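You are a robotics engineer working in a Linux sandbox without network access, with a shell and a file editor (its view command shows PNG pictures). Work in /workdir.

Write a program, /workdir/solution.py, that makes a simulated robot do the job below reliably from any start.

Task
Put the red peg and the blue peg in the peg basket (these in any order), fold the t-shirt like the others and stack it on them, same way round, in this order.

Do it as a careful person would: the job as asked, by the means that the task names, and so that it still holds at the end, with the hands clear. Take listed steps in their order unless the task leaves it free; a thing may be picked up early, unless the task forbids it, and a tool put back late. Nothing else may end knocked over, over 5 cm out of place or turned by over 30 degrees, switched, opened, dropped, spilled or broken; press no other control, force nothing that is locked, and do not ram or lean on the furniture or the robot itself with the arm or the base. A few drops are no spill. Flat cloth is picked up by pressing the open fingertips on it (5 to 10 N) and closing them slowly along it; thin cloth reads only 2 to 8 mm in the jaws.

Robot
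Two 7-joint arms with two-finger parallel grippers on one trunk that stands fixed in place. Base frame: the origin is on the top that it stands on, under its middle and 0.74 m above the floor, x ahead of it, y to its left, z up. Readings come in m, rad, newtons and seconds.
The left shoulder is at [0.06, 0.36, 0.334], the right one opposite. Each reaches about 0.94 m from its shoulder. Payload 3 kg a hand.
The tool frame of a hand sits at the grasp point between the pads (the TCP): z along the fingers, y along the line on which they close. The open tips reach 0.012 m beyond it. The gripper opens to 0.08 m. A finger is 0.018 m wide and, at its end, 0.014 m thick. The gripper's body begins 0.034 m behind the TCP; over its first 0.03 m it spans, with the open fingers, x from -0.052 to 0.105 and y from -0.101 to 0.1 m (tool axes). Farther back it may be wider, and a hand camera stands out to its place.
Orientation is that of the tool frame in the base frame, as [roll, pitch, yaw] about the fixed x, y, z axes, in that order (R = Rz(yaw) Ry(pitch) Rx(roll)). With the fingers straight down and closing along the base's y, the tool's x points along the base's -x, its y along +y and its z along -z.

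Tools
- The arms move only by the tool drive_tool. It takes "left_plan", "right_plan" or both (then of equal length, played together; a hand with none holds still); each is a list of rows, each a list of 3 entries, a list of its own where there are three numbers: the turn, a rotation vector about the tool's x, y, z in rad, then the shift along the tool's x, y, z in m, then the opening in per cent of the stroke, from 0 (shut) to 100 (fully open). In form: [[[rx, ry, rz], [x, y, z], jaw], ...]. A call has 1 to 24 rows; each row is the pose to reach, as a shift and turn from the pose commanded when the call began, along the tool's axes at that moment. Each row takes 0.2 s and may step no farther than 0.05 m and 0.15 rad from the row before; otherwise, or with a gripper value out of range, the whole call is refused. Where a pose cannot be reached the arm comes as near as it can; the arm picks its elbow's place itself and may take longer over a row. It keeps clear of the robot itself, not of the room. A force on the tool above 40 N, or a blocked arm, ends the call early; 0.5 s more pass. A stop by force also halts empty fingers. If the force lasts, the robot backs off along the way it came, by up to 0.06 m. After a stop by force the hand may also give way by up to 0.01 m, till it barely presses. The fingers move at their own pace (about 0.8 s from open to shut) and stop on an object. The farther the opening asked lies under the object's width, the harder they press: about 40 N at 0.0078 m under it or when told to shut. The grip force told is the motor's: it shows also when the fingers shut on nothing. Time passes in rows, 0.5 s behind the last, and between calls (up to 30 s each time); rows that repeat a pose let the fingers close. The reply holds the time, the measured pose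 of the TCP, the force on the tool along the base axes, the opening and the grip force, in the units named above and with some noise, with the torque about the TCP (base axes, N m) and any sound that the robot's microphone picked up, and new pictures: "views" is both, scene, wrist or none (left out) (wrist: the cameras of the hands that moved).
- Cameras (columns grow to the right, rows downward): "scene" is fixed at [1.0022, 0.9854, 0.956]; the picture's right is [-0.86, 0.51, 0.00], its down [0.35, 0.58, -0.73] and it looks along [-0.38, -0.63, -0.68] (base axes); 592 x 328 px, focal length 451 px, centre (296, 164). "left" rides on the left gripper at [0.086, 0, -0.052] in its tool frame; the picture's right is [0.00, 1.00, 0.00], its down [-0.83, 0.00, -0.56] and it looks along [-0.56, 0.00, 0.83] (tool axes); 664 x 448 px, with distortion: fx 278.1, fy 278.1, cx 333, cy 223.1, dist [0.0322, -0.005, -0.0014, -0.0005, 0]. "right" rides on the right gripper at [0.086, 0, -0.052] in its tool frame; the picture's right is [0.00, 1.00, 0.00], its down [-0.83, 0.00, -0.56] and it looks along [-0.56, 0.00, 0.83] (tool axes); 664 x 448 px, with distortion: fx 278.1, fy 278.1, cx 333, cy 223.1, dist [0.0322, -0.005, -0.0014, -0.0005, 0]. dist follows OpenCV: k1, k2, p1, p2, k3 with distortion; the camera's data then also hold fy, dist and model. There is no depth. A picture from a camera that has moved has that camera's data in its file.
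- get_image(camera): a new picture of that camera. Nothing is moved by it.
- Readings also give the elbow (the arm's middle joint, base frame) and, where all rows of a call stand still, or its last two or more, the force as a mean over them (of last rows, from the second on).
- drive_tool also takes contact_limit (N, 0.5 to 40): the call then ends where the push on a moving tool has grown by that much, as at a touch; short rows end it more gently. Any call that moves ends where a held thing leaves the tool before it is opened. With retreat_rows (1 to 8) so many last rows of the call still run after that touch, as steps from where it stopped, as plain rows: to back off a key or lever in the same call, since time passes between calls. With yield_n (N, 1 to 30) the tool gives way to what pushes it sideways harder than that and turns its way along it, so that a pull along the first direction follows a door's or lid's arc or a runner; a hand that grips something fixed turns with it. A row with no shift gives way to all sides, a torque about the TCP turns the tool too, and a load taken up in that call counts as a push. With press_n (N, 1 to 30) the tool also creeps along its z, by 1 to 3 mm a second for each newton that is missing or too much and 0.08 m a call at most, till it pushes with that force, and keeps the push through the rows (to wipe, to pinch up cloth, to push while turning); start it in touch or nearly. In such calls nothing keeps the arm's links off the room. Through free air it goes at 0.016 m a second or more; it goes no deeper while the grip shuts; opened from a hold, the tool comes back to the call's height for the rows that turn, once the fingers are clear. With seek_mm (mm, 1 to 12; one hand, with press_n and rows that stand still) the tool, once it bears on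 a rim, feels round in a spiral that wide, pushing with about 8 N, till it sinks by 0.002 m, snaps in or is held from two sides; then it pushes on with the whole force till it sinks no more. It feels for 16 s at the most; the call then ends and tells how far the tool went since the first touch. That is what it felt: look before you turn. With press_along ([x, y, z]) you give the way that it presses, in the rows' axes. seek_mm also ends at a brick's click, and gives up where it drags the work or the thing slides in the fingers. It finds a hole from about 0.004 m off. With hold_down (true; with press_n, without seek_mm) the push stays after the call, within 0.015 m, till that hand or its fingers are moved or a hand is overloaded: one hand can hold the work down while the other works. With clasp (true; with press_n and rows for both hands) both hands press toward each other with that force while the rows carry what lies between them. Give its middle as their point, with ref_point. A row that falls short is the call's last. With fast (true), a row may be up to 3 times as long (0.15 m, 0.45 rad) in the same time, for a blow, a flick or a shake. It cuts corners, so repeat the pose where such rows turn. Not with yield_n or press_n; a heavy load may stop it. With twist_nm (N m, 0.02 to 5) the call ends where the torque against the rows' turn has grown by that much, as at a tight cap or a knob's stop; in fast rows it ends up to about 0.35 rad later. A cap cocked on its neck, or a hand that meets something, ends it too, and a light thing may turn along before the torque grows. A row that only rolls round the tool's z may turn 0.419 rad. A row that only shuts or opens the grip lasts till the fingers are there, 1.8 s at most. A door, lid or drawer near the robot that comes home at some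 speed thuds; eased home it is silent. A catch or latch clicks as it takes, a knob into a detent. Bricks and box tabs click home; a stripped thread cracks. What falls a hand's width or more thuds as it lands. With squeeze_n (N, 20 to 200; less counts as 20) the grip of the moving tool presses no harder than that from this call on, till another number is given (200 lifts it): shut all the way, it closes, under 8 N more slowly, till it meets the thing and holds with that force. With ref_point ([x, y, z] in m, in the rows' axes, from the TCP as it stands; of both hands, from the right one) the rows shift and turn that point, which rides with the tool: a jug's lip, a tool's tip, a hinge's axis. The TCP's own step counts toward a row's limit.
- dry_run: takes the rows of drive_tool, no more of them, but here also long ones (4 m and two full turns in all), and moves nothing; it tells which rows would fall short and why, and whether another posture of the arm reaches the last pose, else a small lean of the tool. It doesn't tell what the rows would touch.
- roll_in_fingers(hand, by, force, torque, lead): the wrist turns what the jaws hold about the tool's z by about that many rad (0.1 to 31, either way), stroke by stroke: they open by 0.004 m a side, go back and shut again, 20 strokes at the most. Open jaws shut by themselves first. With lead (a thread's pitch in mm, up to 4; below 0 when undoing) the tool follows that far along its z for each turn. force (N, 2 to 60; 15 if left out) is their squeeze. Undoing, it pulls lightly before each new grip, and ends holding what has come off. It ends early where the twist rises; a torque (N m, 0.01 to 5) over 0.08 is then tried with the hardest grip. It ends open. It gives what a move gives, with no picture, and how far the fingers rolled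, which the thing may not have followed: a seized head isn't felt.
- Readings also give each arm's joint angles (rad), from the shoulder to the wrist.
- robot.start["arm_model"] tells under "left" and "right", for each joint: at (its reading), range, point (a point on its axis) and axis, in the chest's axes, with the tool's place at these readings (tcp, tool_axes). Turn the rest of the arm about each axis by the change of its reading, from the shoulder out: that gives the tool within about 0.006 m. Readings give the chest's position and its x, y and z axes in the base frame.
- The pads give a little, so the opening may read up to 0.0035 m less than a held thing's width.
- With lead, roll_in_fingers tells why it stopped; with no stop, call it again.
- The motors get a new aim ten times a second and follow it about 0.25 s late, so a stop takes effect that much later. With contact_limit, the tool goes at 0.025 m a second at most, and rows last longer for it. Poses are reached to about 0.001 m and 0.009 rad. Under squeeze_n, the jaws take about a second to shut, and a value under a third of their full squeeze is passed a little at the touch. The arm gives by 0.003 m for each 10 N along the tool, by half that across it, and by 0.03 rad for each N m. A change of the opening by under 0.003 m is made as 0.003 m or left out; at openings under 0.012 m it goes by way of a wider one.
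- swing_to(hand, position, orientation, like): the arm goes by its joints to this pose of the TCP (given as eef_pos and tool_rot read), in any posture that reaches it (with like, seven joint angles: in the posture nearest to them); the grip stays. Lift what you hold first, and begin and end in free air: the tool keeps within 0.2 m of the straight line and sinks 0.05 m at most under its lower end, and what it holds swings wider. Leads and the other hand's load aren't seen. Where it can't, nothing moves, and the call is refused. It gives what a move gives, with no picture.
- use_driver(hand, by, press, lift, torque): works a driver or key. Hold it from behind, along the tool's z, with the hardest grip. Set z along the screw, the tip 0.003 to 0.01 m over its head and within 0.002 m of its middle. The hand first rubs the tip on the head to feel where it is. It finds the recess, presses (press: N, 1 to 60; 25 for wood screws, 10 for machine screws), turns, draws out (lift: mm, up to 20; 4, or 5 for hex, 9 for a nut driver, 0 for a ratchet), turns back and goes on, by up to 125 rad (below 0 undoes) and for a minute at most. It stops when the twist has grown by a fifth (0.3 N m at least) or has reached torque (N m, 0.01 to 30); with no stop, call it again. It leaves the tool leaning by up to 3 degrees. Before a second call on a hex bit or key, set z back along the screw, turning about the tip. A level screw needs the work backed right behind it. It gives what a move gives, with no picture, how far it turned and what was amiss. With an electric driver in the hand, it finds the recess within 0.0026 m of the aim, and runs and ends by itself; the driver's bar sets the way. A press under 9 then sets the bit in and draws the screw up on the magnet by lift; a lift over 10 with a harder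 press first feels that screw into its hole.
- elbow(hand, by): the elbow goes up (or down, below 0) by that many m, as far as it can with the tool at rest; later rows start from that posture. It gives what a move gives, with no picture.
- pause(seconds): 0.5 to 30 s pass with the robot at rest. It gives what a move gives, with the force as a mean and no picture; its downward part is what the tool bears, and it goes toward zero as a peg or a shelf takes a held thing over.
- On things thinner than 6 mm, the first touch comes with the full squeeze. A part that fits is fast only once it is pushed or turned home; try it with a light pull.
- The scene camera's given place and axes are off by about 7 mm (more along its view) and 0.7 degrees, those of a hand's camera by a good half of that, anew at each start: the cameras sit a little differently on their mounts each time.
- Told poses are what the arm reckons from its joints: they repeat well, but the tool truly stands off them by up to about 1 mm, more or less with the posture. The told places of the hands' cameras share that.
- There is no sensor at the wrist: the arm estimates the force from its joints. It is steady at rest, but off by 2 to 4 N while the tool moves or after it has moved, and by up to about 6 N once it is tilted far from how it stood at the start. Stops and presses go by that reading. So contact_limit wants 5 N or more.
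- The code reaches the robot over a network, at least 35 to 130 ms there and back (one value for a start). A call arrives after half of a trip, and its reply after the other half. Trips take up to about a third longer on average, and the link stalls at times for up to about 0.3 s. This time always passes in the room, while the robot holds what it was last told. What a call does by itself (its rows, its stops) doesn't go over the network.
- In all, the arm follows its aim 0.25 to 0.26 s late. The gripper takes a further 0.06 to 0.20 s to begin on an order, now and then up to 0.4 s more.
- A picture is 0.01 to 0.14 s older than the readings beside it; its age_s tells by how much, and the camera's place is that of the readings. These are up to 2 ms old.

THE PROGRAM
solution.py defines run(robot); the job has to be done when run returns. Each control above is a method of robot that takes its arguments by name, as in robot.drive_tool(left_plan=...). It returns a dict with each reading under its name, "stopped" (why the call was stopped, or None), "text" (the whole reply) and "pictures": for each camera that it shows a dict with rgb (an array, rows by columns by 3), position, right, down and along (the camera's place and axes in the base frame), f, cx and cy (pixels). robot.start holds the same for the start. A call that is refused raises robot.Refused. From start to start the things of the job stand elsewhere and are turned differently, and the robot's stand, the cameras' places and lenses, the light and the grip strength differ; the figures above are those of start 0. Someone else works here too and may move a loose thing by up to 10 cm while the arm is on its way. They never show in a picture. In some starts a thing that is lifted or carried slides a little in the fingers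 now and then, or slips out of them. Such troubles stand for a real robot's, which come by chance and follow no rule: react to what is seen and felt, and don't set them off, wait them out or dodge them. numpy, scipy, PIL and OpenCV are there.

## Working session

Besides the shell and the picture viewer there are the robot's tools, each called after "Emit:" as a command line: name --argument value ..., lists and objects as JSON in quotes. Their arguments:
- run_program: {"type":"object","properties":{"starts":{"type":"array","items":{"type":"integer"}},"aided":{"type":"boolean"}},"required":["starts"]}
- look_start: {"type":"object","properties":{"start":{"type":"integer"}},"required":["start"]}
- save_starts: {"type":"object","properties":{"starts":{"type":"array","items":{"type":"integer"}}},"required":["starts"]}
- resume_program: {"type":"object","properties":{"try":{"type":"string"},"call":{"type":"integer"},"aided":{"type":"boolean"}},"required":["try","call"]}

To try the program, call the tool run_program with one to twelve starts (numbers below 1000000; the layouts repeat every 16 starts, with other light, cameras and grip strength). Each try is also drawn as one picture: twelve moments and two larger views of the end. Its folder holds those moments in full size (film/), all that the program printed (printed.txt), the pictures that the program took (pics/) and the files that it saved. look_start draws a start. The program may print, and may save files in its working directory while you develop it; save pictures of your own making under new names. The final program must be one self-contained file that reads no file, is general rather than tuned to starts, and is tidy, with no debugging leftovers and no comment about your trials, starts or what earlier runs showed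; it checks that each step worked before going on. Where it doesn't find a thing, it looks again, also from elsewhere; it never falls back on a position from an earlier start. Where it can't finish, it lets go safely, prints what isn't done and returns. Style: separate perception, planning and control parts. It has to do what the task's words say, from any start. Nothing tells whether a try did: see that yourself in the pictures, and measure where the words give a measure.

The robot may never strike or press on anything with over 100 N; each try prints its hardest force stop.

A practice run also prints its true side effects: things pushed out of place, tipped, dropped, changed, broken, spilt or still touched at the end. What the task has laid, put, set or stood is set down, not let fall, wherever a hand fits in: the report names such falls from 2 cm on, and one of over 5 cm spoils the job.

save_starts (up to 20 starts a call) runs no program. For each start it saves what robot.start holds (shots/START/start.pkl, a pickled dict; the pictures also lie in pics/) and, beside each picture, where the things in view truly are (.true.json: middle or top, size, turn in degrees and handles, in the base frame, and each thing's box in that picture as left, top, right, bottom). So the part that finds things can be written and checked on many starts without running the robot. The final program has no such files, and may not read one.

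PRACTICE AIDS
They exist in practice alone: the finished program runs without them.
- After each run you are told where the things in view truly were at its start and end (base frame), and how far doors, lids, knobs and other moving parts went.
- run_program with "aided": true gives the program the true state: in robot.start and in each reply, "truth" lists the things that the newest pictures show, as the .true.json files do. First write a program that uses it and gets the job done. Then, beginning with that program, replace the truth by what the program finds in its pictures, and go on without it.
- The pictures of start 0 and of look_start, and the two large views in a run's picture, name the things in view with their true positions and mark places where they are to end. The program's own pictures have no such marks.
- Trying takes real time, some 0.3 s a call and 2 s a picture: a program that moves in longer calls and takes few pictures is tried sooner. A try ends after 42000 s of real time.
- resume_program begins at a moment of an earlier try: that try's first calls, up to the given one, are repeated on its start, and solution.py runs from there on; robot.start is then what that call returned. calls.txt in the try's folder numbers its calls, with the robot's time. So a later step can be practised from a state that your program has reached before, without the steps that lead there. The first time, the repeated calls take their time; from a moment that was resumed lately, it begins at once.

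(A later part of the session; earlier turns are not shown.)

```bash
cd /workdir && ls && ls src dev && wc -l src/* && diff -r src src_v062; cat dev/final.sh dev/mk.sh dev/ed.py
```

```text
__pycache__
dev
final_v062.py
pics
runs
shots
solution.py
src
src_v012
src_v029
src_v032
src_v039
src_v044
src_v047
src_v048
src_v050
src_v052
src_v058
src_v059
src_v060
src_v061
src_v062
start0
view
dev:
base.py
ctl.py
e1.py
e2.py
e3.py
e4.py
e5.py
e6.py
e7.py
e8.py
ed.py
endpics.py
ends.py
fin.py
final.sh
finalruns.pkl
folds.py
fs.py
kin.py
km.py
last.py
lay.py
lg.sh
lib.py
lk.py
log.py
mc.py
mk.sh
mock.py
pics.py
pinches.py
r1.py
r2.py
r3.py
r4.py
r4b.py
r5.py
r6.py
r7.py
r8.py
r9.py
reach.py
rooms.py
rooms_.py
seq.py
sf.py
sm.sh
stk.py
strip.py
tops.py
var.py
vis.py
w1.py
w2.py
x1.py
zs.py

src:
a_geometry.py
b_perception.py
c_planning.py
d_control.py
e_job.py
   93 src/a_geometry.py
  379 src/b_perception.py
  445 src/c_planning.py
  187 src/d_control.py
  443 src/e_job.py
 1547 total
diff -r src/c_planning.py src_v062/c_planning.py
143c143
< FOLD_END, WRIST_GAP = -0.105, 0.185
---
> FOLD_END = -0.105
391c391
<     pair = pair_at(pile.place(a, b), pile.angle - np.pi / 2, span, z, (5 * (WRIST_GAP - span), 0), back * pile.along)
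---
>     pair = pair_at(pile.place(a, b), pile.angle - np.pi / 2, span, z, (5 * max(0.165 - span, 0), 0), back * pile.along)
cd /workdir
cat src/*.py | grep -v '#DEV' | python3 -c "import sys,re; print(re.sub(r'\n{4,}','\n\n\n',sys.stdin.read()).rstrip())" > solution.py
python3 -m py_compile solution.py
#!/bin/sh
cd /workdir && cat src/*.py dev/log.py "$@" > solution.py
def sub(f,a,b):
    s=open(f).read(); assert s.count(a)==1,(f,a,s.count(a)); open(f,'w').write(s.replace(a,b))
A,B,C,D,J=['/workdir/src/'+n+'.py' for n in ('a_geometry','b_perception','c_planning','d_control','e_job')]
```

```bash
cd /workdir && cat src/e_job.py
```

```text
# ======================================================================================
# The job
# ======================================================================================

PEG_COLOURS = ("red", "blue")
SLACKS = (0.0, 0.002, 0.005, 0.03)  # how much more each further folding of the shirt may be off


def survey_room(arms):
    """Find the pile and the basket, and learn from them how the camera sits on its mount."""
    arms.go_home()
    pictures = [arms.picture()]
    pile_picture = look_for_pile(arms)[0]
    pictures += [arms.look_from(view) for view in TURNED_VIEWS + TRAY_VIEWS[:1]]
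    baskets = [(picture, find_basket(picture)) for picture in pictures]
    sightings = [[(picture, at(place, BASKET_RIM)) for picture, place in baskets if place is not None]]
    for colour in PEG_COLOURS:
        pegs = [(picture, find_peg(picture, colour)) for picture in pictures]
        sightings.append([(picture, at(peg.place, PEG_MIDDLE)) for picture, peg in pegs if peg])
    arms.mount = fit_mount(sightings)
    log('mount', arms.mount.round(4).tolist(), [len(s) for s in sightings])  #DEV
    return Room(find_pile(remounted(pile_picture, arms.mount)) or look_for_pile(arms)[1], look_for_basket(arms)[1])


def look_for(arms, name, find, views):
    """The first picture from these views that shows a thing, and what was found in it."""
    for view in views:
        picture = arms.look_from(view.but(jaw=0.0) if arms.holds("left") else view)
        found = find(picture)
        if found is not None:
            return picture, found
    raise Setback(f"the {name} is nowhere to be seen")


def look_for_pile(arms):
    return look_for(arms, "pile", find_pile, PILE_VIEWS)


def look_for_basket(arms):
    return look_for(arms, "basket", find_basket, TRAY_VIEWS)


def let_go(arms, room):
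    """Lower whatever the hands hold onto the free part of the table, and open them."""
    holding = [hand for hand in HANDS if arms.holds(hand)]
    for hand in reversed(HANDS):
        with contextlib.suppress(Setback):
            pose = arms.pose(hand)
            if holding[:1] == [hand] and pose.point[2] > 0.06:
                place = np.clip(pose.place, vec(room.middle - 0.04, -0.3), vec(room.middle + 0.08, -0.18))
                yaw = easy_yaw(hand, place)
                arms.move({hand: [pose.above(0.14), reaching(hand, at(place, max(pose.point[2], 0.14)), yaw),
                                  reaching(hand, at(place, 0.09), yaw)]})
                arms.touch_down(hand, reaching(hand, at(place, 0.025), yaw))
        with contextlib.suppress(Setback):
            if arms.jaw[hand] < 0.03:
                arms.grip([hand], 0.04)
            if hand == "right" and "left" in holding:
                arms.move({hand: [arms.pose(hand).above(0.2), RIGHT_REST]})


def recover(arms, room, setback):
    print("setback:", str(setback)[:120])
    log('setback', setback)  #DEV
    let_go(arms, room)


def look_at_shirt(arms, room):
    """The shirt's outline, seen with the hands out of the way; notes on the way what has been moved."""
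    arms.go_home()
    picture = arms.picture()
    basket, pile = find_basket(picture), find_pile(picture)
    if basket is not None:
        room.basket = basket
    if pile is not None and norm(pile.origin - room.pile.origin) > 0.03:
        room.pile = pile
    shirt = find_shirt(picture, room.pile, room.basket)
    return shirt or look_for(arms, "shirt", lambda seen: find_shirt(seen, room.pile, room.basket), SHIRT_VIEWS)[1]


class PegWork:
    """Puts the pegs in the basket with the left hand."""

    GRIP_HEIGHT, CARRY_HEIGHT = 0.027, 0.083

    def __init__(self, arms, room):
        self.arms, self.room = arms, room

    def do(self):
        """Returns the colours of the pegs that are not in the basket in the end."""
        missing, misses = list(PEG_COLOURS), 0
        for _ in range(9):
            try:
                picture, self.room.basket = look_for_basket(self.arms)
                missing = [colour for colour in PEG_COLOURS if not peg_lies_in(picture, colour, self.room.basket)]
                if not missing:
                    break
                others = [find_peg(picture, colour) for colour in PEG_COLOURS if colour not in missing]
                self.pick(missing[misses // 2 % len(missing)], picture)
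                self.set_in_basket([peg for peg in others if peg])
            except Setback as setback:
                misses += 1
                recover(self.arms, self.room, setback)
        return missing

    def pose_at(self, peg, z, jaw):
        return self.room.peg_grip(peg).at_height(z).but(jaw=jaw)

    def pick(self, colour, picture):
        arms = self.arms
        peg = find_peg(picture, colour)
        for _ in range(3):
            peg = peg or look_for(arms, colour + " peg", lambda seen: find_peg(seen, colour), TRAY_VIEWS)[1]
            hover = self.pose_at(peg, 0.1, 0.045)
            arms.move({"left": [hover]})
            peg = find_peg(arms.picture(), colour)
            if peg and norm(peg.place - hover.place) < 0.012:
                break
        else:
            raise Setback(f"the {colour} peg does not lie still")
        arms.move({"left": [self.pose_at(peg, 0.045, 0.04)]}, step=0.025)
        arms.touch_down("left", self.pose_at(peg, 0.012, 0.04))
        grip = self.pose_at(peg, min(arms.pose("left").point[2] + 0.005, self.GRIP_HEIGHT), 0.04)
        arms.play({"left": [grip, grip, grip.but(jaw=0.0)]})
        if not 0.006 < arms.opening("left") < 0.028:
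            raise Setback(f"the {colour} peg is not in the jaws")
        arms.carry({"left": [arms.pose("left").at_height(self.CARRY_HEIGHT)]}, step=0.025)

    def set_in_basket(self, others):
        arms, room = self.arms, self.room
        axis = others[0].axis if others else arms.pose("left").yaw
        side = perp(direction(axis))
        if others and (others[0].place - room.basket) @ side > 0:
            side = -side
        for _ in range(3):
            above = self.pose_at(Peg(room.basket + 0.012 * side, axis), self.CARRY_HEIGHT, 0.0)
            arms.carry({"left": [above]}, step=0.035)
            seen = find_basket(arms.picture(), least_score=0.25)
            if seen is not None and norm(seen - room.basket) < 0.007:
                break
            aim, room.basket = room.basket, look_for_basket(arms)[1]
            if norm(room.basket - aim) < 0.005:
                arms.carry({"left": [above]})
                break
        else:
            raise Setback("the basket does not stand still")
        low = above.at_height(0.044 if others else 0.037)
        if not arms.touch_down("left", low) and arms.pose("left").point[2] > 0.056:
            arms.move({"left": [above]})
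            raise Setback("the peg met something on its way into the basket")
        arms.grip(["left"], arms.opening("left") + 0.01)
        arms.move({"left": [arms.pose("left").at_height(0.12)]}, step=0.025)


class Spreading:
    """Gets the shirt to lie flat on its face, with the hem along the table's front edge.

    Hung from any point and drawn out, a shirt ends in a hem corner or a sleeve. Hung from that, it
    ends in the corner diagonally opposite. Held by this diagonal its lowest flap is the other
    sleeve, held by both sleeves it shows a clean hem, and held by the hem it falls open.
    """

    def __init__(self, arms, room):
        self.arms, self.room = arms, room
        self.last_lay, self.held = None, None
        self.lines = self.hem_lays = self.misses = 0

    def do(self):
        """Returns the flat shirt's outline and the frame of its hem."""
        for _ in range(40):
            try:
                shirt = look_at_shirt(self.arms, self.room)
                log('look', self.last_lay, self.lines, self.hem_lays, self.misses)  #DEV
                hem = find_hem(shirt, in_front=self.last_lay == "page")
                if hem and self.lies_ready(shirt, hem):
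                    return shirt, hem
                self.lay_anew(shirt, hem)
                self.misses = 0
            except Setback as setback:
                self.misses += 1
                recover(self.arms, self.room, setback)
        raise Setback("the shirt could not be spread out")

    def in_place(self, hem):
        return norm(hem.origin - vec(self.room.middle, HEM_LINE)) < 0.035 and abs(hem.angle - np.pi / 2) < 0.12

    def lies_ready(self, shirt, hem):
        log('placed', self.in_place(hem), hem, 'uneven', round(unevenness(shirt, hem), 3), 'up', faces_up(shirt, hem))  #DEV
        return self.in_place(hem) and not faces_up(shirt, hem) and unevenness(shirt, hem) < 0.009 + 0.003 * self.hem_lays

    def lay_anew(self, shirt, hem):
        """Make the most advanced of the lays that the shirt's state and the arms' reach allow."""
        room, bite = self.room, 0.018 + 0.008 * min(self.misses, 2)
        if self.misses < 2:
            if hem and self.last_lay == "hem" and self.in_place(hem):
                if faces_up(shirt, hem):
                    return self.turn_over(shirt, hem)
                cuffs = [side_point(shirt, hem, side, "cuff") for side in (1, -1)]
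                grips = self.hem_lays < 5 and room.tip_grips(shirt, cuffs, bite)
                if grips:
                    return self.lay_by_tips(grips, "sleeves")
            grips = hem and self.hem_lays < 5 and room.hem_grips(shirt, hem)
            if grips:
                return self.lay_by_hem(grips)
            grips = self.last_lay == "diagonal" and room.tip_grips(shirt, flap_corners(shirt, self.held), bite)
            if grips:
                return self.lay_by_tips(grips, "sleeves")
            if self.last_lay not in (None, "heap") and self.hem_lays < 5:
                for tips in shirt.tip_pairs():
                    grips = norm(np.subtract(*tips)) > 0.48 - 0.012 * self.lines and room.tip_grips(shirt, tips, bite)
                    if grips:
                        return self.lay_by_tips(grips, "diagonal")
        ends = [tip for pair in shirt.tip_pairs() for tip in sorted(pair, key=sum, reverse=self.misses % 4 > 1)]
        grip = next(filter(None, (room.tip_grip("left", shirt, tip, bite) for tip in ends)), None)
        if grip is None or self.misses % 5 == 4 or (self.last_lay is None and shirt.length() < 0.32):
            return self.lay_heap(shirt)
        self.take({"left": grip})
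        self.draw_out(LONG_LAY, "line")
        self.lines, self.hem_lays = self.lines + 1, 0

    def take(self, grips):
        self.arms.pinch(grips)
        self.last_lay = None

    def lay_heap(self, shirt):
        arms = self.arms
        grip = self.room.pinch_pose("left", shirt.thickest_place(), vec(1, 0), 0.06)
        if grip is None:
            raise Setback("the shirt is out of reach")
        arms.move({"left": [grip.at_height(0.2), grip.at_height(0.075)]})
        arms.grip(["left"], 0.0)
        if arms.opening("left") < 0.002:
            arms.grip(["left"], grip.jaw)
            arms.touch_down("left", grip)
            arms.grip(["left"], 0.0)
        arms.check_hold(["left"])
        self.draw_out(SHORT_LAY, "heap")

    def take_off_pile(self):
        """Draw a badly laid shirt off the pile, unless it lies on the table for the most part."""
        arms, room = self.arms, self.room
        arms.go_home()
        loose = find_shirt(arms.picture(), room.pile, room.basket)
        if loose and loose.area > 0.03:
            return
        for place in room.pile.place(vec(-0.06, 0.02, -0.09), vec(0.05, 0.06, 0.02)):
            grip = Pose(at(place, PILE_TOP + 0.013), -np.pi / 2, jaw=0.05)
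            arms.move({"left": [grip.at_height(0.16), grip.at_height(0.1)]})
            arms.touch_down("left", grip)
            arms.grip(["left"], 0.0)
            if arms.holds("left"):
                arms.carry({"left": [grip.but(jaw=0.0).shifted((0.05, 0), 0.15)]})
                return self.draw_out(SHORT_LAY, "heap")

    def draw_out(self, points, name):
        """Let the shirt hang from the left hand and lay it in a line, its lowest corner at the end."""
        arms = self.arms
        arms.carry({"left": [arms.pose("left").at_height(0.25)] + [reaching("left", point, -1.2) for point in points]})
        arms.grip(["left"], 0.06)
        self.last_lay = name

    def lay_by_tips(self, grips, name):
        """Hang the shirt between both hands and lay it down toward the robot."""
        self.take(grips)
        (u0, v0), angle, span = line_of(grips)
        u = max(self.room.middle, 0.23 + span / 2)
        paths = carry_line(grips, [(u0, v0, 0.25, angle), (u, -0.3, 0.44, 0), (u, -0.37, 0.42, 0), (u, -0.37, 0.35, 0),
                                   (u, -0.06, 0.07, 0), (u, -0.03, 0.03, 0)])
        self.arms.carry(paths)
        self.arms.grip(HANDS, 0.05)
        self.last_lay, self.held = name, [path[-1].place for path in paths.values()]

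    def lay_by_hem(self, grips):
        """Hang the shirt by its hem and lay it down toward the front edge."""
        self.take(grips)
        self.hem_lays += 1
        for paths in hem_lay(self.room, grips):
            self.arms.carry(paths)
        self.arms.sweep_off(dict.fromkeys(HANDS, vec(0, -0.03)))
        self.last_lay = "hem"

    def turn_over(self, shirt, hem):
        grips = seam_grips(self.room, shirt, hem)
        self.take(grips)
        self.arms.carry(page_turn(self.room, grips))
        self.arms.grip(HANDS, 0.03)
        self.last_lay, self.hem_lays = "page", 0


class Folding:
    """Folds the flat shirt: both sides in, then the hem up to the collar."""

    def __init__(self, arms, room):
        self.arms, self.room = arms, room

    def do(self, shirt, hem):
        self.fold_side(shirt, hem, -1)
        shirt, hem = self.draw_near(hem)
        self.fold_in_half(self.fold_side(shirt, hem, 1), hem)

    def draw_near(self, hem):
        """Slide the shirt toward the right arm; returns its outline and the frame of its hem afterwards."""
        paths = side_slide(self.room, hem)
        if paths:
            self.arms.slide(paths, 6)
        shirt = look_at_shirt(self.arms, self.room)
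        log('slid', follow_hem(shirt, hem))  #DEV
        return shirt, follow_hem(shirt, hem)

    def lay_over(self, grips, travels, rise, height):
        count = int(max(map(norm, travels.values())) / 0.035) + 3
        self.arms.carry({hand: [within_reach(hand, pose) for pose in fold_arc(grip, travels[hand], rise, height, count)]
                         for hand, grip in grips.items()})
        self.arms.grip(grips, 0.016)

    def fold_side(self, shirt, hem, side):
        """Fold in the far (+1) or the near (-1) side; what springs back or slips is folded again."""
        jaw = 0.028
        for _ in range(5):
            loose = loose_parts(shirt, hem, side)
            if not loose:
                break
            try:
                grips, travels = side_fold(self.room, shirt, hem, side, loose, jaw)
                self.arms.pinch(grips)
                self.lay_over(grips, travels, RISE, 0.026)
            except Setback as setback:
                jaw += 0.01
                recover(self.arms, self.room, setback)
            shirt = look_at_shirt(self.arms, self.room)
        if np.abs(side_edges(shirt, hem, side) - FOLDED_WIDTH / 2).max() > 0.03:
            raise Setback("a side is not folded where it should be")
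        return shirt

    def fold_in_half(self, strip, hem):
        """Draw the strip toward the front edge and lay its hem on the chest, which may have swung aside by then."""
        arms = self.arms
        grips, travels = half_fold(strip, hem)
        before = chest_offset(arms.scene_picture(), hem)
        arms.pinch(grips)
        drawn = {hand: Pose(at(grip.place - DRAW * hem.along, 0.024), grip.yaw, grip.lean - 0.08 * hem.along, 0.0)
                 for hand, grip in grips.items()}
        arms.carry({hand: [within_reach(hand, pose)] for hand, pose in drawn.items()}, step=0.025)
        tee(arms, 'drawn')  #DEV
        swing = chest_offset(arms.scene_picture(), hem, DRAW) - before
        log('swing', round(before, 3), round(swing, 3))  #DEV
        if abs(swing) < 0.04:
            travels = {hand: travel + swing * hem.across for hand, travel in travels.items()}
        self.lay_over(drawn, travels, 0.72, 0.036)
        tee(arms, 'halved')  #DEV


class Stacking:
    """Turns the folded shirt round, lifts it by its fold and lays it face up on the pile."""

    def __init__(self, arms, room):
        self.arms, self.room = arms, room
        self.reached_pile = False

    def do(self, slack):
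        """Returns by how much the shirt is out of place on the pile."""
        arms, room = self.arms, self.room
        self.turn_round(*self.look_at_bundle(np.pi / 2, slack))
        arms.go_home()
        room.pile = look_for_pile(arms)[1]
        self.lay_on_pile(*self.look_at_bundle(PICKUP.angle, slack))
        above = viewpoint(np.maximum(room.pile.origin, vec(0.09, -1)), 0.44)
        stack = look_for(arms, "shirt's front", find_stack, [above] + PILE_VIEWS)[1]
        misplacement(stack, room.pile)  #DEV
        arms.look_from(Pose(at(room.pile.origin + vec(0.2, -0.03), 0.16), -np.pi, 0.2 * direction(np.pi)))  #DEV
        return misplacement(stack, room.pile)

    def look_at_bundle(self, collar_heading, slack):
        bundle = look_at_shirt(self.arms, self.room)
        log('bundle' if collar_heading > 0 else 'askew')  #DEV
        if misfolding(bundle, direction(collar_heading)) > 0.025 + slack:
            raise Setback("the bundle is not of the others' size")
        return bundle, end_of(bundle, direction(collar_heading))[0]

    def turn_round(self, bundle, frame):
        self.arms.slide(spin(frame, bundle.extent(frame, -0.05, 0.05)[1]), 8)
        tee(self.arms, 'turned')  #DEV

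    def lay_on_pile(self, bundle, frame):
        arms, pile = self.arms, self.room.pile
        grips = fold_grips(pile, frame, np.ptp(bundle.sides(frame, 0.03, 0.07)))
        lift, *legs = way_to_pile(pile, grips, frame.along)
        arms.pinch(grips)
        arms.carry(paths_through(lift), step=0.027)
        arms.raise_elbow("left")
        self.reached_pile = True
        for leg in legs:
            arms.carry(paths_through(leg + leg[-1:]), step=0.027)
            tee(self.arms)  #DEV
        arms.grip(HANDS, 0.022)
        arms.move({hand: [arms.pose(hand).shifted(-0.015 * pile.along, 0.05)] for hand in HANDS}, step=0.02)
        arms.go_home()


def fold_and_stack(arms, room):
    """Tells whether the shirt lies neatly on the pile; one that does not is shaken out and folded anew."""
    stacking = Stacking(arms, room)
    for slack in SLACKS:
        try:
            spreading = Spreading(arms, room)
            if stacking.reached_pile:
                spreading.take_off_pile()
            shirt, hem = spreading.do()
            log('flat')  #DEV
            stacking = Stacking(arms, room)
            Folding(arms, room).do(shirt, hem)
            if stacking.do(slack) < min(0.022 + slack, 0.025):
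                return True
            print("setback: the shirt does not lie square on the pile")
        except Setback as setback:
            recover(arms, room, setback)
    return False


def run(robot):
    arms = Arms(robot)
    for _ in range(2):
        try:
            room = survey_room(arms)
            break
        except Setback as setback:
            print("setback:", setback)
    else:
        print("Not done: the pegs are not in the basket and the t-shirt is not folded.")
        return
    log(room)  #DEV
    pegs = PegWork(arms, room)
    pegs.do()
    stacked = fold_and_stack(arms, room)
    with contextlib.suppress(Setback):
        arms.go_home()
    missing = pegs.do()
    with contextlib.suppress(Setback):
        arms.go_home()
    for colour in missing:
        print(f"Not done: the {colour} peg is not in the basket.")
    if not stacked:
        print("Not done: the t-shirt does not lie neatly folded on the pile.")
```

```bash
cd /workdir && cat src/a_geometry.py src/c_planning.py
```

```text
"""Put two pegs in their basket, fold a t-shirt and stack it on the folded ones.

Everything is reckoned in the table frame: u runs along the table's front edge from the pile to
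the peg tray, v from that edge toward the robot, z up from the table top.
"""
import contextlib
import itertools
from dataclasses import dataclass, field, replace

import cv2
import numpy as np
from scipy import ndimage, optimize, signal, stats
from scipy.spatial.transform import Rotation

# ======================================================================================
# Geometry and sizes (m, rad)
# ======================================================================================

BASE_TO_TABLE = Rotation.from_euler("z", -np.pi / 4).as_matrix()
HANDS = ("left", "right")
SHOULDER = {"left": BASE_TO_TABLE @ [0.06, 0.36, 0.334], "right": BASE_TO_TABLE @ [0.06, -0.36, 0.334]}
FRONT_EDGE = -0.46
OPEN = 0.08

HEM_WIDTH, SHIRT_LENGTH = 0.345, 0.465
FOLDED_WIDTH, FOLDED_LENGTH = 0.19, 0.228
PILE_TOP = 0.051
BOARD_WIDTH, BOARD_LENGTH = 0.25, 0.3
PRINT_FROM_COLLAR = 0.176
BASKET_RADIUS, BASKET_RIM = 0.057, 0.056
PEG_MIDDLE = 0.019


def vec(*values):
    return np.array(values, float)


def at(place, z):
    return vec(place[0], place[1], z)


def norm(vector):
    return float(np.linalg.norm(vector))


def unit(vector):
    return np.asarray(vector, float) / (norm(vector) + 1e-12)


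def heading(vector):
    return float(np.arctan2(vector[1], vector[0]))


def direction(angle):
    return vec(np.cos(angle), np.sin(angle))


def perp(vector):
    return vec(-vector[1], vector[0])


def wrap(angle):
    return (angle + np.pi) % (2 * np.pi) - np.pi


@dataclass
class Frame:
    """Level axes of a garment: a runs toward the collar, b to the right of that."""
    origin: np.ndarray
    angle: float

    @property
    def along(self):
        return direction(self.angle)

    @property
    def across(self):
        return -perp(self.along)

    def place(self, a, b):
        return self.origin + np.multiply.outer(a, self.along) + np.multiply.outer(b, self.across)

    def local(self, places):
        return (places - self.origin) @ self.along, (places - self.origin) @ self.across

    def encloses(self, places, length, width):
        a, b = self.local(places)
        return (np.abs(a) < length / 2) & (np.abs(b) < width / 2)

    def corners(self, length, width):
        return self.place(vec(-1, -1, 1, 1) * length / 2, vec(-1, 1, 1, -1) * width / 2)


# ======================================================================================
# Planning
# ======================================================================================

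TWIST_MIDDLE = {"left": -np.pi / 4, "right": np.pi / 4}
TWIST_RANGE = 2.6
HAND_BODY = np.array([(x, y, -0.036) for x in (-0.035, 0.0, 0.035) for y in np.linspace(-0.101, 0.101, 9)]
                     + [(x, y, -0.034) for x in (-0.052, 0.07, 0.105) for y in (-0.03, 0.03)])
FINGER_BACK = np.array([(x, y, z) for x in (-0.01, 0.01) for y, z in ((0.014, 0.012), (0.03, -0.008), (0.048, -0.024))])


@dataclass
class Pose:
    """A hand: its TCP, the way its camera looks (yaw), the way its fingers lean, and its opening."""
    point: np.ndarray
    yaw: float
    lean: np.ndarray = field(default_factory=lambda: np.zeros(2))
    jaw: float = OPEN

    @property
    def place(self):
        return self.point[:2]

    @property
    def wrist(self):
        return self.point - 0.21 * self.axes()[:, 2]

    def axes(self):
        c, s = direction(self.yaw)
        tilt = Rotation.from_rotvec([self.lean[1], -self.lean[0], 0]).as_matrix()
        return tilt @ np.array([[-c, -s, 0], [-s, c, 0], [0, 0, -1.0]])

    def toward(self, goal, part):
        return Pose(self.point + (goal.point - self.point) * part, self.yaw + (goal.yaw - self.yaw) * part,
                    self.lean + (goal.lean - self.lean) * part, goal.jaw)

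    def gap_to(self, other):
        return norm(other.point - self.point) + 0.1 * abs(other.yaw - self.yaw)

    def but(self, **changes):
        return replace(self, **changes)

    def at_height(self, z):
        return self.but(point=at(self.point, z))

    def above(self, z):
        return self.at_height(max(z, self.point[2]))

    def shifted(self, way, dz=0.0):
        return self.but(point=self.point + at(way, dz))


def hand_underside(jaw):
    """Points of the hand that may meet something first, in the tool's axes."""
    finger = FINGER_BACK + [0, jaw / 2, 0]
    return np.vstack([HAND_BODY, finger, finger * [1, -1, 1]])


def within_workspace(hand, place):
    """Whether the arm works at this place with its elbow up and clear of the mast at the origin."""
    shoulder = SHOULDER[hand][:2]
    way, radius = unit(place - shoulder), norm(place - shoulder)
    nearest = shoulder + np.clip(-shoulder @ way, 0, radius) * way
    return radius > 0.31 and norm(nearest) > 0.125


def azimuth(hand, place):
    return heading(place[:2] - SHOULDER[hand][:2])


def easy_yaw(hand, place):
    """The yaw that puts the wrist's last joint in the middle of its range."""
    return azimuth(hand, place) + TWIST_MIDDLE[hand]


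def unwrapped(hand, place, yaw):
    return easy_yaw(hand, place) + wrap(yaw - easy_yaw(hand, place))


def stretch(hand, pose):
    """The distance from shoulder to wrist that a pose asks for."""
    fingers = pose.axes()[:, 2]
    offset = pose.wrist - SHOULDER[hand]
    depth = offset @ fingers
    return float(np.hypot(norm(offset - depth * fingers) - 0.088, depth))


def wrist_straight(hand, pose):
    """Whether a pose at the table's height comes near the singular posture of the wrist."""
    return norm(pose.place - SHOULDER[hand][:2]) - 0.39 < pose.lean @ direction(azimuth(hand, pose.place))


def leaned(pose, way, leans, suits):
    """The pose with the first of these further leans that suits, or else with the last."""
    poses = [pose.but(lean=pose.lean + lean * way) for lean in leans]
    return next(filter(suits, poses), poses[-1])


def within_reach(hand, pose, limit=0.7):
    """The pose, leaning outward no more than the arm's length asks."""
    return leaned(pose, direction(azimuth(hand, pose.place)), np.arange(0, 1.3, 0.02), lambda p: stretch(hand, p) <= limit)


def reaching(hand, point, yaw):
    """A shut hand in the air, as near to upright and to this yaw as the arm allows."""
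    middle = easy_yaw(hand, point)
    pose = within_reach(hand, Pose(point, float(np.clip(yaw, middle - TWIST_RANGE, middle + TWIST_RANGE)), jaw=0.0), 0.68)
    return leaned(pose, -direction(azimuth(hand, point)), LEANS, lambda p: norm((p.wrist - SHOULDER[hand])[:2]) > 0.405)


def roomy(hand, pose):
    """The pose, moved to a distance from the shoulder at which the arm rises without twisting."""
    radius = norm(pose.place - SHOULDER[hand][:2])
    return pose.shifted((np.clip(radius, 0.53, 0.75) - radius) * direction(azimuth(hand, pose.place)))


def mast_gap(pose):
    body = np.vstack([HAND_BODY, HAND_BODY - [0, 0, 0.06]])
    return min(np.linalg.norm((pose.point + body @ pose.axes().T)[:, :2], axis=1).min(), norm(pose.wrist[:2]) - 0.08)


def viewpoint(place, height, yaw=-np.pi / 2):
    """The pose in which the hand's camera looks straight down on a place."""
    pose = Pose(np.zeros(3), yaw, -0.597 * direction(yaw))
    return pose.but(point=at(place, height) - pose.axes() @ [0.086, 0, -0.052])


SURVEY = viewpoint(vec(0.46, -0.27), 0.55)
RIGHT_REST = Pose(vec(0.03, -0.66, 0.3), -np.pi / 4)
HOMES = {"left": (SURVEY, [0.5, 0.4, 0.0, 1.1, 0.0, 2.2, 0.0]),
         "right": (RIGHT_REST, [0.0, -0.3, 0.0, 2.5, 0.0, 1.0, 0.0])}
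PILE_VIEWS = [viewpoint(vec(0.14, -0.25), 0.45), viewpoint(vec(0.2, -0.3), 0.55), viewpoint(vec(0.08, -0.3), 0.4)]
TRAY_VIEWS = [viewpoint(vec(0.76, -0.26), 0.33), viewpoint(vec(0.7, -0.3), 0.48), viewpoint(vec(0.7, -0.05), 0.45)]
TURNED_VIEWS = [viewpoint(vec(0.66, -0.2), 0.52, 0.6), viewpoint(vec(0.76, -0.22), 0.26, 0.7)]
SHIRT_VIEWS = [viewpoint(vec(0.5, -0.12), 0.6), viewpoint(vec(0.3, -0.3), 0.58)]
LONG_LAY = [vec(0.38, -0.34, 0.58), vec(0.7, 0.035, 0.06), vec(0.73, 0.07, 0.035)]
SHORT_LAY = [vec(0.4, -0.31, 0.46), vec(0.6, -0.085, 0.07), vec(0.63, -0.05, 0.035)]
HEM_LINE, STRIP_MIDDLE = -0.445, 0.393
FOLD_LINE = {"cuff": 0.099, "corner": 0.072}
SWING_WAY, SWING_HEIGHT = 0.12, 0.53
RISE, DRAW = 0.7, 0.12
PICKUP = Frame(vec(0.495, -0.35), 0.1 - np.pi / 2)
FOLD_END, WRIST_GAP = -0.105, 0.185
LEANS = np.arange(0, 0.66, 0.05)


@dataclass
class Room:
    """What stands on the table and is to be kept clear of."""
    pile: Frame
    basket: np.ndarray

    @property
    def middle(self):
        """The u at which the shirt is spread, between the pile and the basket."""
        pile_end = self.pile.corners(FOLDED_LENGTH, FOLDED_WIDTH)[:, 0].max()
        return float(np.clip(pile_end + 0.243, 0.45, 0.47))

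    def clearance(self, pose):
        """How far the hand stays above the pile, the basket and the robot's own feet."""
        points = pose.point + hand_underside(pose.jaw) @ pose.axes().T
        places = points[:, :2]
        tops = np.where(self.pile.encloses(places, FOLDED_LENGTH + 0.036, FOLDED_WIDTH + 0.04), PILE_TOP, -1.0)
        tops[np.linalg.norm(places - self.basket, axis=1) < BASKET_RADIUS + 0.012] = BASKET_RIM
        tops[np.linalg.norm(places, axis=1) < 0.075] = 1.0
        tops[np.linalg.norm(places - SHOULDER["left"][:2], axis=1) < 0.13] = 1.0
        return float((points[:, 2] - tops).min())

    def on_board(self, pose):
        """Whether a fingertip would come down on the board under the pile."""
        a, b = np.meshgrid([-0.009, 0.009], np.linspace(-1, 1, 7) * (pose.jaw / 2 + 0.014))
        tips = Frame(pose.place, pose.yaw).place(a, b)
        return self.pile.encloses(tips, BOARD_LENGTH + 0.02, BOARD_WIDTH + 0.02).any()

    def pinch_pose(self, hand, place, closing, jaw, yaw_near=None, freedom=np.pi / 2):
        """A pose with both fingertips on the table, closing as nearly along `closing` as reach and room allow.

        Near the shoulder the fingers lean inward, because a straight wrist is a singular one.
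        """
        if not within_workspace(hand, place):
            return None
        easy = easy_yaw(hand, place)
        yaw_near = easy if yaw_near is None else yaw_near
        radius, outward = norm(place - SHOULDER[hand][:2]), azimuth(hand, place)
        options = []
        for turn, side in itertools.product(np.linspace(-freedom, freedom, 9), (-np.pi / 2, np.pi / 2)):
            yaw = unwrapped(hand, place, heading(closing) + side + turn)
            if abs(yaw - easy) < (TWIST_RANGE if radius > 0.4 else 1.7):
                cost = 2 * abs(turn) + 0.3 * abs(yaw - yaw_near) + 1.5 * self.on_board(Pose(at(place, 0), yaw, jaw=jaw))
                ease = np.clip(1.7 * (0.475 - radius), 0, 0.25) * np.cos(yaw - outward)
                for tilt, roll in itertools.product(np.linspace(-0.6, 0.6, 25), (0.0, -0.06, 0.06, -0.12, 0.12)):
                    pose = Pose(at(place, 0.0125 * np.cos(tilt) + 0.007 * abs(np.sin(tilt)) + 0.01 * abs(roll)), yaw,
                                tilt * direction(yaw) + roll * perp(direction(yaw)), jaw)
                    options.append((cost + 2 * abs(tilt + ease) + 4 * abs(roll) + 2 * wrist_straight(hand, pose), pose))
        poses = (pose for _, pose in sorted(options, key=lambda option: option[0]))
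        return next((pose for pose in poses if stretch(hand, pose) < 0.705 and self.clearance(pose) > 0.003), None)

    def peg_grip(self, peg):
        """The left hand across a peg, leaning outward only as far as its reach asks."""
        def option(turn):
            yaw = unwrapped("left", peg.place, peg.axis + turn)
            grip = Pose(at(peg.place, 0.025), yaw, -0.1 * direction(yaw), 0.04)
            outward = direction(azimuth("left", peg.place))
            return leaned(grip, outward, np.arange(0, 0.5, 0.02), lambda pose: stretch("left", pose) < 0.695)

        def cost(pose):
            twist = abs(pose.yaw - easy_yaw("left", peg.place))
            camera_low = max(pose.lean @ direction(pose.yaw), 0)
            return twist + 20 * (twist > TWIST_RANGE) + 10 * camera_low + 5 * (self.clearance(pose) < 0)

        return min(map(option, (0, np.pi)), key=cost)

    def tip_grip(self, hand, shirt, tip, bite, turn=0.0):
        """A pinch at a corner of the outline, for a hand that is to turn by `turn` afterwards."""
        inward = shirt.inward(tip)
        place = np.maximum(tip + bite * inward, vec(-1, FRONT_EDGE + 0.012))
        return self.pinch_pose(hand, place, perp(inward), 0.055, easy_yaw(hand, place) - turn / 2)

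    def tip_grips(self, shirt, tips, bite):
        return share_out(tips, lambda hand, tip, turn: self.tip_grip(hand, shirt, tip, bite, turn))

    def corner_grip(self, hand, place, closing, turn):
        return self.pinch_pose(hand, place, closing, 0.045, azimuth(hand, place) + 0.3 - turn / 2, 0.8)

    def hem_grips(self, shirt, hem):
        sides = shirt.sides(hem, 0.015, 0.04) + vec(0.014, -0.014)
        corners = [hem.place(shirt.extent(hem, b - 0.008, b + 0.008)[0] + 0.008, b) for b in sides]
        return share_out(corners, lambda hand, place, turn: self.corner_grip(hand, place, hem.along, turn))


def share_out(places, grip_at):
    """Grips of the two hands at two places, shared so that the arms get there; None if they cannot."""
    for left, right in sorted(itertools.permutations(places), key=lambda pair: (pair[1] - pair[0]) @ vec(1, 0.6)):
        angle = heading(left - right)
        if -1.05 < angle < 2.0:
            grips = {"left": grip_at("left", left, -angle), "right": grip_at("right", right, -angle)}
            if all(grips.values()):
                return grips
    return None


def line_of(grips):
    """Middle, heading (from the right hand to the left) and length of the line between two grips."""
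    across = grips["left"].place - grips["right"].place
    return grips["right"].place + across / 2, heading(across), norm(across)


def carry_line(grips, stations):
    """Paths on which two hands keep their distance through stations of (u, v, z, heading)."""
    middle, start, span = line_of(grips)
    stations = np.array([(*middle, 0.06, start), *stations], float)
    steps = [stations[0]]
    for here, there in zip(stations, stations[1:]):
        count = int(abs(there[3] - here[3]) / 0.4) + 1
        steps += [here + (there - here) * (k + 1) / count for k in range(count)]
    return {hand: [reaching(hand, at(step[:2] + sign * span / 2 * direction(step[3]), step[2]),
                            grips[hand].yaw + step[3] - start) for step in steps]
            for hand, sign in zip(HANDS, (1, -1))}


def hem_lay(room, grips):
    """Paths on which the shirt is lifted by its hem and laid down toward the front edge.

    It is swung a little toward the robot first and lands on its way back, so that its top trails.
    """
    (u0, v0), angle, _ = line_of(grips)
    u, v, z = room.middle, max(-0.12 - max(0.16 * angle, -0.06 * angle), -0.38), SWING_HEIGHT
    lift = [((u + u0) / 2, min(v, (v + v0) / 2), 0.28, angle), (u, v, 0.49, 0.5 * angle), (u, min(0.8 * v, -0.12), z, 0)]
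    rest = [(u, -SWING_WAY, z, 0)] * 7
    lay = [(u, 0, z, 0), (u, -0.01, z - 0.09, 0), (u, -0.35, 0.09, 0), (u, HEM_LINE + 0.022, 0.025, 0)]
    paths = carry_line(grips, lift + rest + lay)
    return [{hand: path[part] for hand, path in paths.items()} for part in (slice(-len(lay)), slice(-len(lay), None))]


def side_grip(room, shirt, hem, side, hand, part, jaw=0.028):
    """A pinch at the cuff or at the hem's corner: across the side edge if there is room, else along it."""
    out, edge = side * hem.across, side_point(shirt, hem, side, part)
    ways = [(0.004, out), (0.01, hem.along), (0.025, hem.along), (0.04, hem.along)]
    grips = (room.pinch_pose(hand, edge - (depth + drop / 3) * out - drop * hem.along, closing, jaw, freedom=0.5)
             for drop in ((0, 0.015, 0.03) if part == "cuff" else (0,)) for depth, closing in ways)
    grip = next((grip for grip in grips if grip and norm(grip.lean) < 0.3
                 and not wrist_straight(hand, grip) and not room.on_board(grip)), None)
    log('side', side, hand, part, np.round(hem.local(edge), 3), grip and (round(grip.yaw, 2), grip.lean.round(2)))  #DEV
    return grip


def side_travel(grip, shirt, hem, side, part):
    """How far a pinched side edge is laid over; the second fold makes up for the first, to give the pile's width."""
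    out = side * hem.across
    a, b = hem.local(grip.place)
    bite = grip.jaw / 2 * abs(perp(direction(grip.yaw)) @ out) + 0.034 * (direction(grip.yaw) @ out) ** 2
    if part == "shoulder":
        return -0.05 * out - 0.015 * hem.along
    if part == "cuff":
        spare = FOLDED_WIDTH / 2 - side_edges(shirt, hem, -side)[2]
        line = FOLD_LINE["cuff"] + np.clip(0.7 * spare - 0.003, -0.01, 0.004) * (abs(spare) < 0.03)
        return hem.place(a - 0.016, side * (2 * line + bite + 0.015) - b) - grip.place
    return hem.place(0.024, side * (2 * FOLD_LINE["corner"] + bite + 0.015 - (HEM_WIDTH / 2 - 0.004))) - grip.place


def side_fold(room, shirt, hem, side, loose, jaw):
    """Grips at the loose parts of a side and their travels; two hands, if they get there, keep the seam straight."""
    shares = [dict(zip(HANDS, loose))] * (len(loose) == 2) + [{hand: loose[0]} for hand in HANDS[::side]]
    for parts in shares:
        grips = {hand: side_grip(room, shirt, hem, side, hand, part, jaw) for hand, part in parts.items()}
        if all(grips.values()):
            return grips, {hand: side_travel(grips[hand], shirt, hem, side, part) for hand, part in parts.items()}
    return {}, {}


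def side_slide(room, hem):
    """Paths on which both hands draw the shirt by its folded near side, till the right one reaches the far side."""
    shift = vec(STRIP_MIDDLE - hem.origin[0], 0.0)
    goals = {hand: room.pinch_pose(hand, hem.place(a, -0.06) + shift, hem.across, 0.02)
             for hand, a in zip(HANDS, (0.33, 0.05))}
    return all(goals.values()) and {hand: [goal.shifted(-shift), goal] for hand, goal in goals.items()}


def half_fold(strip, hem):
    """Grips at both corners of the strip's hem, and how far they are laid over to end under the collar."""
    middle = strip.sides(hem, 0.03, 0.07).mean()
    right, left = (hem.place(strip.extent(hem, b - 0.008, b + 0.008)[0] + 0.005, b) for b in middle + vec(-0.052, 0.052))
    grips = pinch_pair(right, left, hem.along, 0.08, (0.35, 0.35))
    sideways = np.nan_to_num(chest_offset(strip.view.picture, hem)) - middle - 0.004
    start, collar = strip.extent(hem, -0.06, 0.06)
    curled = np.clip(start + SHIRT_LENGTH - collar, 0, 0.02)
    goal = start + SHIRT_LENGTH - 1.3 * curled - 0.021
    return grips, {hand: (goal - hem.local(grip.place)[0]) * hem.along + sideways * hem.across
                   for hand, grip in grips.items()}


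def seam_grips(room, shirt, hem):
    """Grips on the near side seam, at the hem's corner and under the arm, clear of the pile's board."""
    seam = shirt.sides(hem, 0.2, 0.23)[0]
    armpits = (room.pinch_pose("left", hem.place(0.245, seam + depth), hem.along, 0.04, -np.pi, 0.3)
               for depth in np.arange(0.008, 0.07, 0.01))
    return {"left": next((grip for grip in armpits if grip and not room.on_board(grip)), None),
            "right": side_grip(room, shirt, hem, -1, "right", "corner")}


def page_turn(room, grips):
    """Paths on which the near side seam is lifted and laid down on the far side, like a book's page."""
    (_, v), angle, _ = line_of(grips)
    return carry_line(grips, [(room.middle + du, v + dv, z, angle) for du, dv, z in (
        (-0.09, 0, 0.16), (-0.03, -0.02, 0.46), (-0.15, 0, 0.46), (-0.16, 0, 0.36), (0.11, 0, 0.08), (0.15, 0, 0.035))])


def fold_arc(grip, travel, rise, end_height, count):
    """The path on which a pinched edge is laid over by `travel`."""
    angles = np.linspace(0, np.pi, count + 1)[1:]
    heights = grip.point[2] + (end_height - grip.point[2]) * angles / np.pi + rise * norm(travel) / 2 * np.sin(angles)
    return [grip.but(point=at(grip.place + travel * (1 - np.cos(angle)) / 2, z), jaw=0.0)
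            for angle, z in zip(angles, heights)]


def pair_at(middle, angle, span, z, splay=(0.0, 0.0), lean=(0.0, 0.0), jaw=0.0):
    """Both hands, their cameras outward, at the ends of a line that heads from the right one to the left."""
    way = direction(angle)
    return {"left": Pose(at(middle + span / 2 * way, z), angle - np.pi, vec(*lean) - splay[0] * way, jaw),
            "right": Pose(at(middle - span / 2 * way, z), angle, vec(*lean) + splay[1] * way, jaw)}


def paths_through(pairs):
    return {hand: [pair[hand] for pair in pairs] for hand in HANDS}


def pinch_pair(right, left, inward, roll, splay):
    """Grips at the edge of a thick layer, rolled so that the outer fingers reach the table."""
    line = left - right
    pair = pair_at(right + line / 2, heading(line), norm(line), 0.0115 + 0.027 * roll, splay, roll * inward, 0.04)
    return {hand: pair[hand].shifted((0, 0), 0.006 * abs(tilt)) for hand, tilt in zip(HANDS, splay)}


def fold_grips(pile, frame, width):
    """Grips at both ends of the bundle's fold; the hands lean as they will have to over the pile."""
    reach, shift = np.clip(width / 2 - 0.016, 0.077, 0.08), grip_shift(pile)
    return pinch_pair(*frame.place(0.005, vec(reach - shift, -reach - shift / 3)), frame.along, 0.13, (0.32, -0.42))


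def grip_shift(pile):
    """How far inward the right hand holds the bundle, where the pile is very near its shoulder."""
    nearest = norm(pile.place(-0.06, -0.078) - SHOULDER["right"][:2])
    return float(np.clip(0.185 - nearest, 0, 0.012))


def over_pile(pile, a, b, z, span, back):
    """Both hands abreast over the pile; they lean back toward the collars, and aside to give the right arm room.

    Leaning aside would swing the hem's flap open under the right hand, so that hand turns against it.
    """
    pair = pair_at(pile.place(a, b), pile.angle - np.pi / 2, span, z, (5 * (WRIST_GAP - span), 0), back * pile.along)
    right = leaned(pair["right"], -pile.across, np.arange(0.14, 0.79, 0.02), lambda pose: stretch("right", pose) > 0.228)
    aside = right.lean - pair["right"].lean
    return {"left": pair["left"].but(lean=pair["left"].lean + aside),
            "right": right.but(yaw=right.yaw + norm(aside) * np.clip(10 * (z - 0.08), 0, 1.25))}


def wrists_apart(pile, pair):
    """The left hand leans away from its shoulder and from the right hand, lest its elbow swing round."""
    left, right = pair["left"], pair["right"]
    left = left.but(lean=0.5 * left.lean @ pile.across * pile.across)
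    left = leaned(left, pile.along, LEANS, lambda pose: stretch("left", pose) > 0.4)
    left = left.shifted(0.04 * (right.lean - left.lean) @ pile.along * pile.along)
    return dict(pair, left=leaned(left, -pile.across, LEANS, lambda pose: norm(pose.wrist - right.wrist) > 0.22))


def laying_path(pile, span):
    """Let the hanging bundle down just behind the pile and draw it on; the right arm clears mast and shoulder."""
    shift = grip_shift(pile)

    def path(rear, back):
        stations = [(rear, 2 * shift, 0.33), *np.linspace((rear, 2 * shift, 0.27), (FOLD_END, 1.2 * shift, 0.073), 6)]
        return [over_pile(pile, *station, span, back) for station in stations]

    def cost(choice):
        rights = [pair["right"] for pair in path(*choice)]
        cramped = 4 * max(0.055 - min(map(mast_gap, rights)), 0) + max(0.228 - min(stretch("right", pose) for pose in rights), 0)
        return 20 * cramped - 15 * choice[0] + abs(choice[1] - 0.45) + lean_aside(pile, rights)

    best = min(itertools.product((0.135, 0.125, 0.115), np.arange(0.2, 0.61, 0.1)), key=cost)
    log('lay', np.round(best, 3), round(min(stretch("right", pair["right"]) for pair in path(*best)), 3), [round(float(lean_aside(pile, [pair["right"]])), 2) for pair in path(*best)])  #DEV
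    pairs = [over_pile(pile, 0.08, shift + 0.07, 0.34, span, 0.3 * best[1])] + path(*best)
    return [wrists_apart(pile, pair) for pair in pairs[:-2]] + pairs[-2:]


def lean_aside(pile, poses):
    return max(-pose.lean @ pile.across for pose in poses)


def spin(frame, length):
    """The path on which the left hand slides the bundle clear of the pile and turns it round for the pickup."""
    middle, turn = frame.place(length / 2, 0.0), wrap(PICKUP.angle - frame.angle)
    yaws = [unwrapped("left", middle, frame.angle + half + turn / 2) for half in (0, np.pi)]
    yaw = min(yaws, key=lambda yaw: abs(yaw - easy_yaw("left", middle)))
    start = Pose(at(middle, 0.015), yaw - turn / 2)
    return {"left": [start, start.shifted(0.6 * (PICKUP.origin - middle)), Pose(at(PICKUP.origin, 0.015), yaw + turn / 2)]}


def way_to_pile(pile, grips, along):
    """The legs of the way on which two hands lift the bundle by its fold and lay it on the pile."""
    middle, angle, span = line_of(grips)
    lift = [pair_at(place, angle, span, z, (0.4, -0.1)) for place, z in (
        (middle + 0.03 * along, 0.07), (middle + 0.1 * along, 0.2), (vec(0.39, -0.29), 0.33))]
    lay = laying_path(pile, span)
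    return [lift[:1], lift[1:], lay[:2], lay[2:3], lay[3:]]
```

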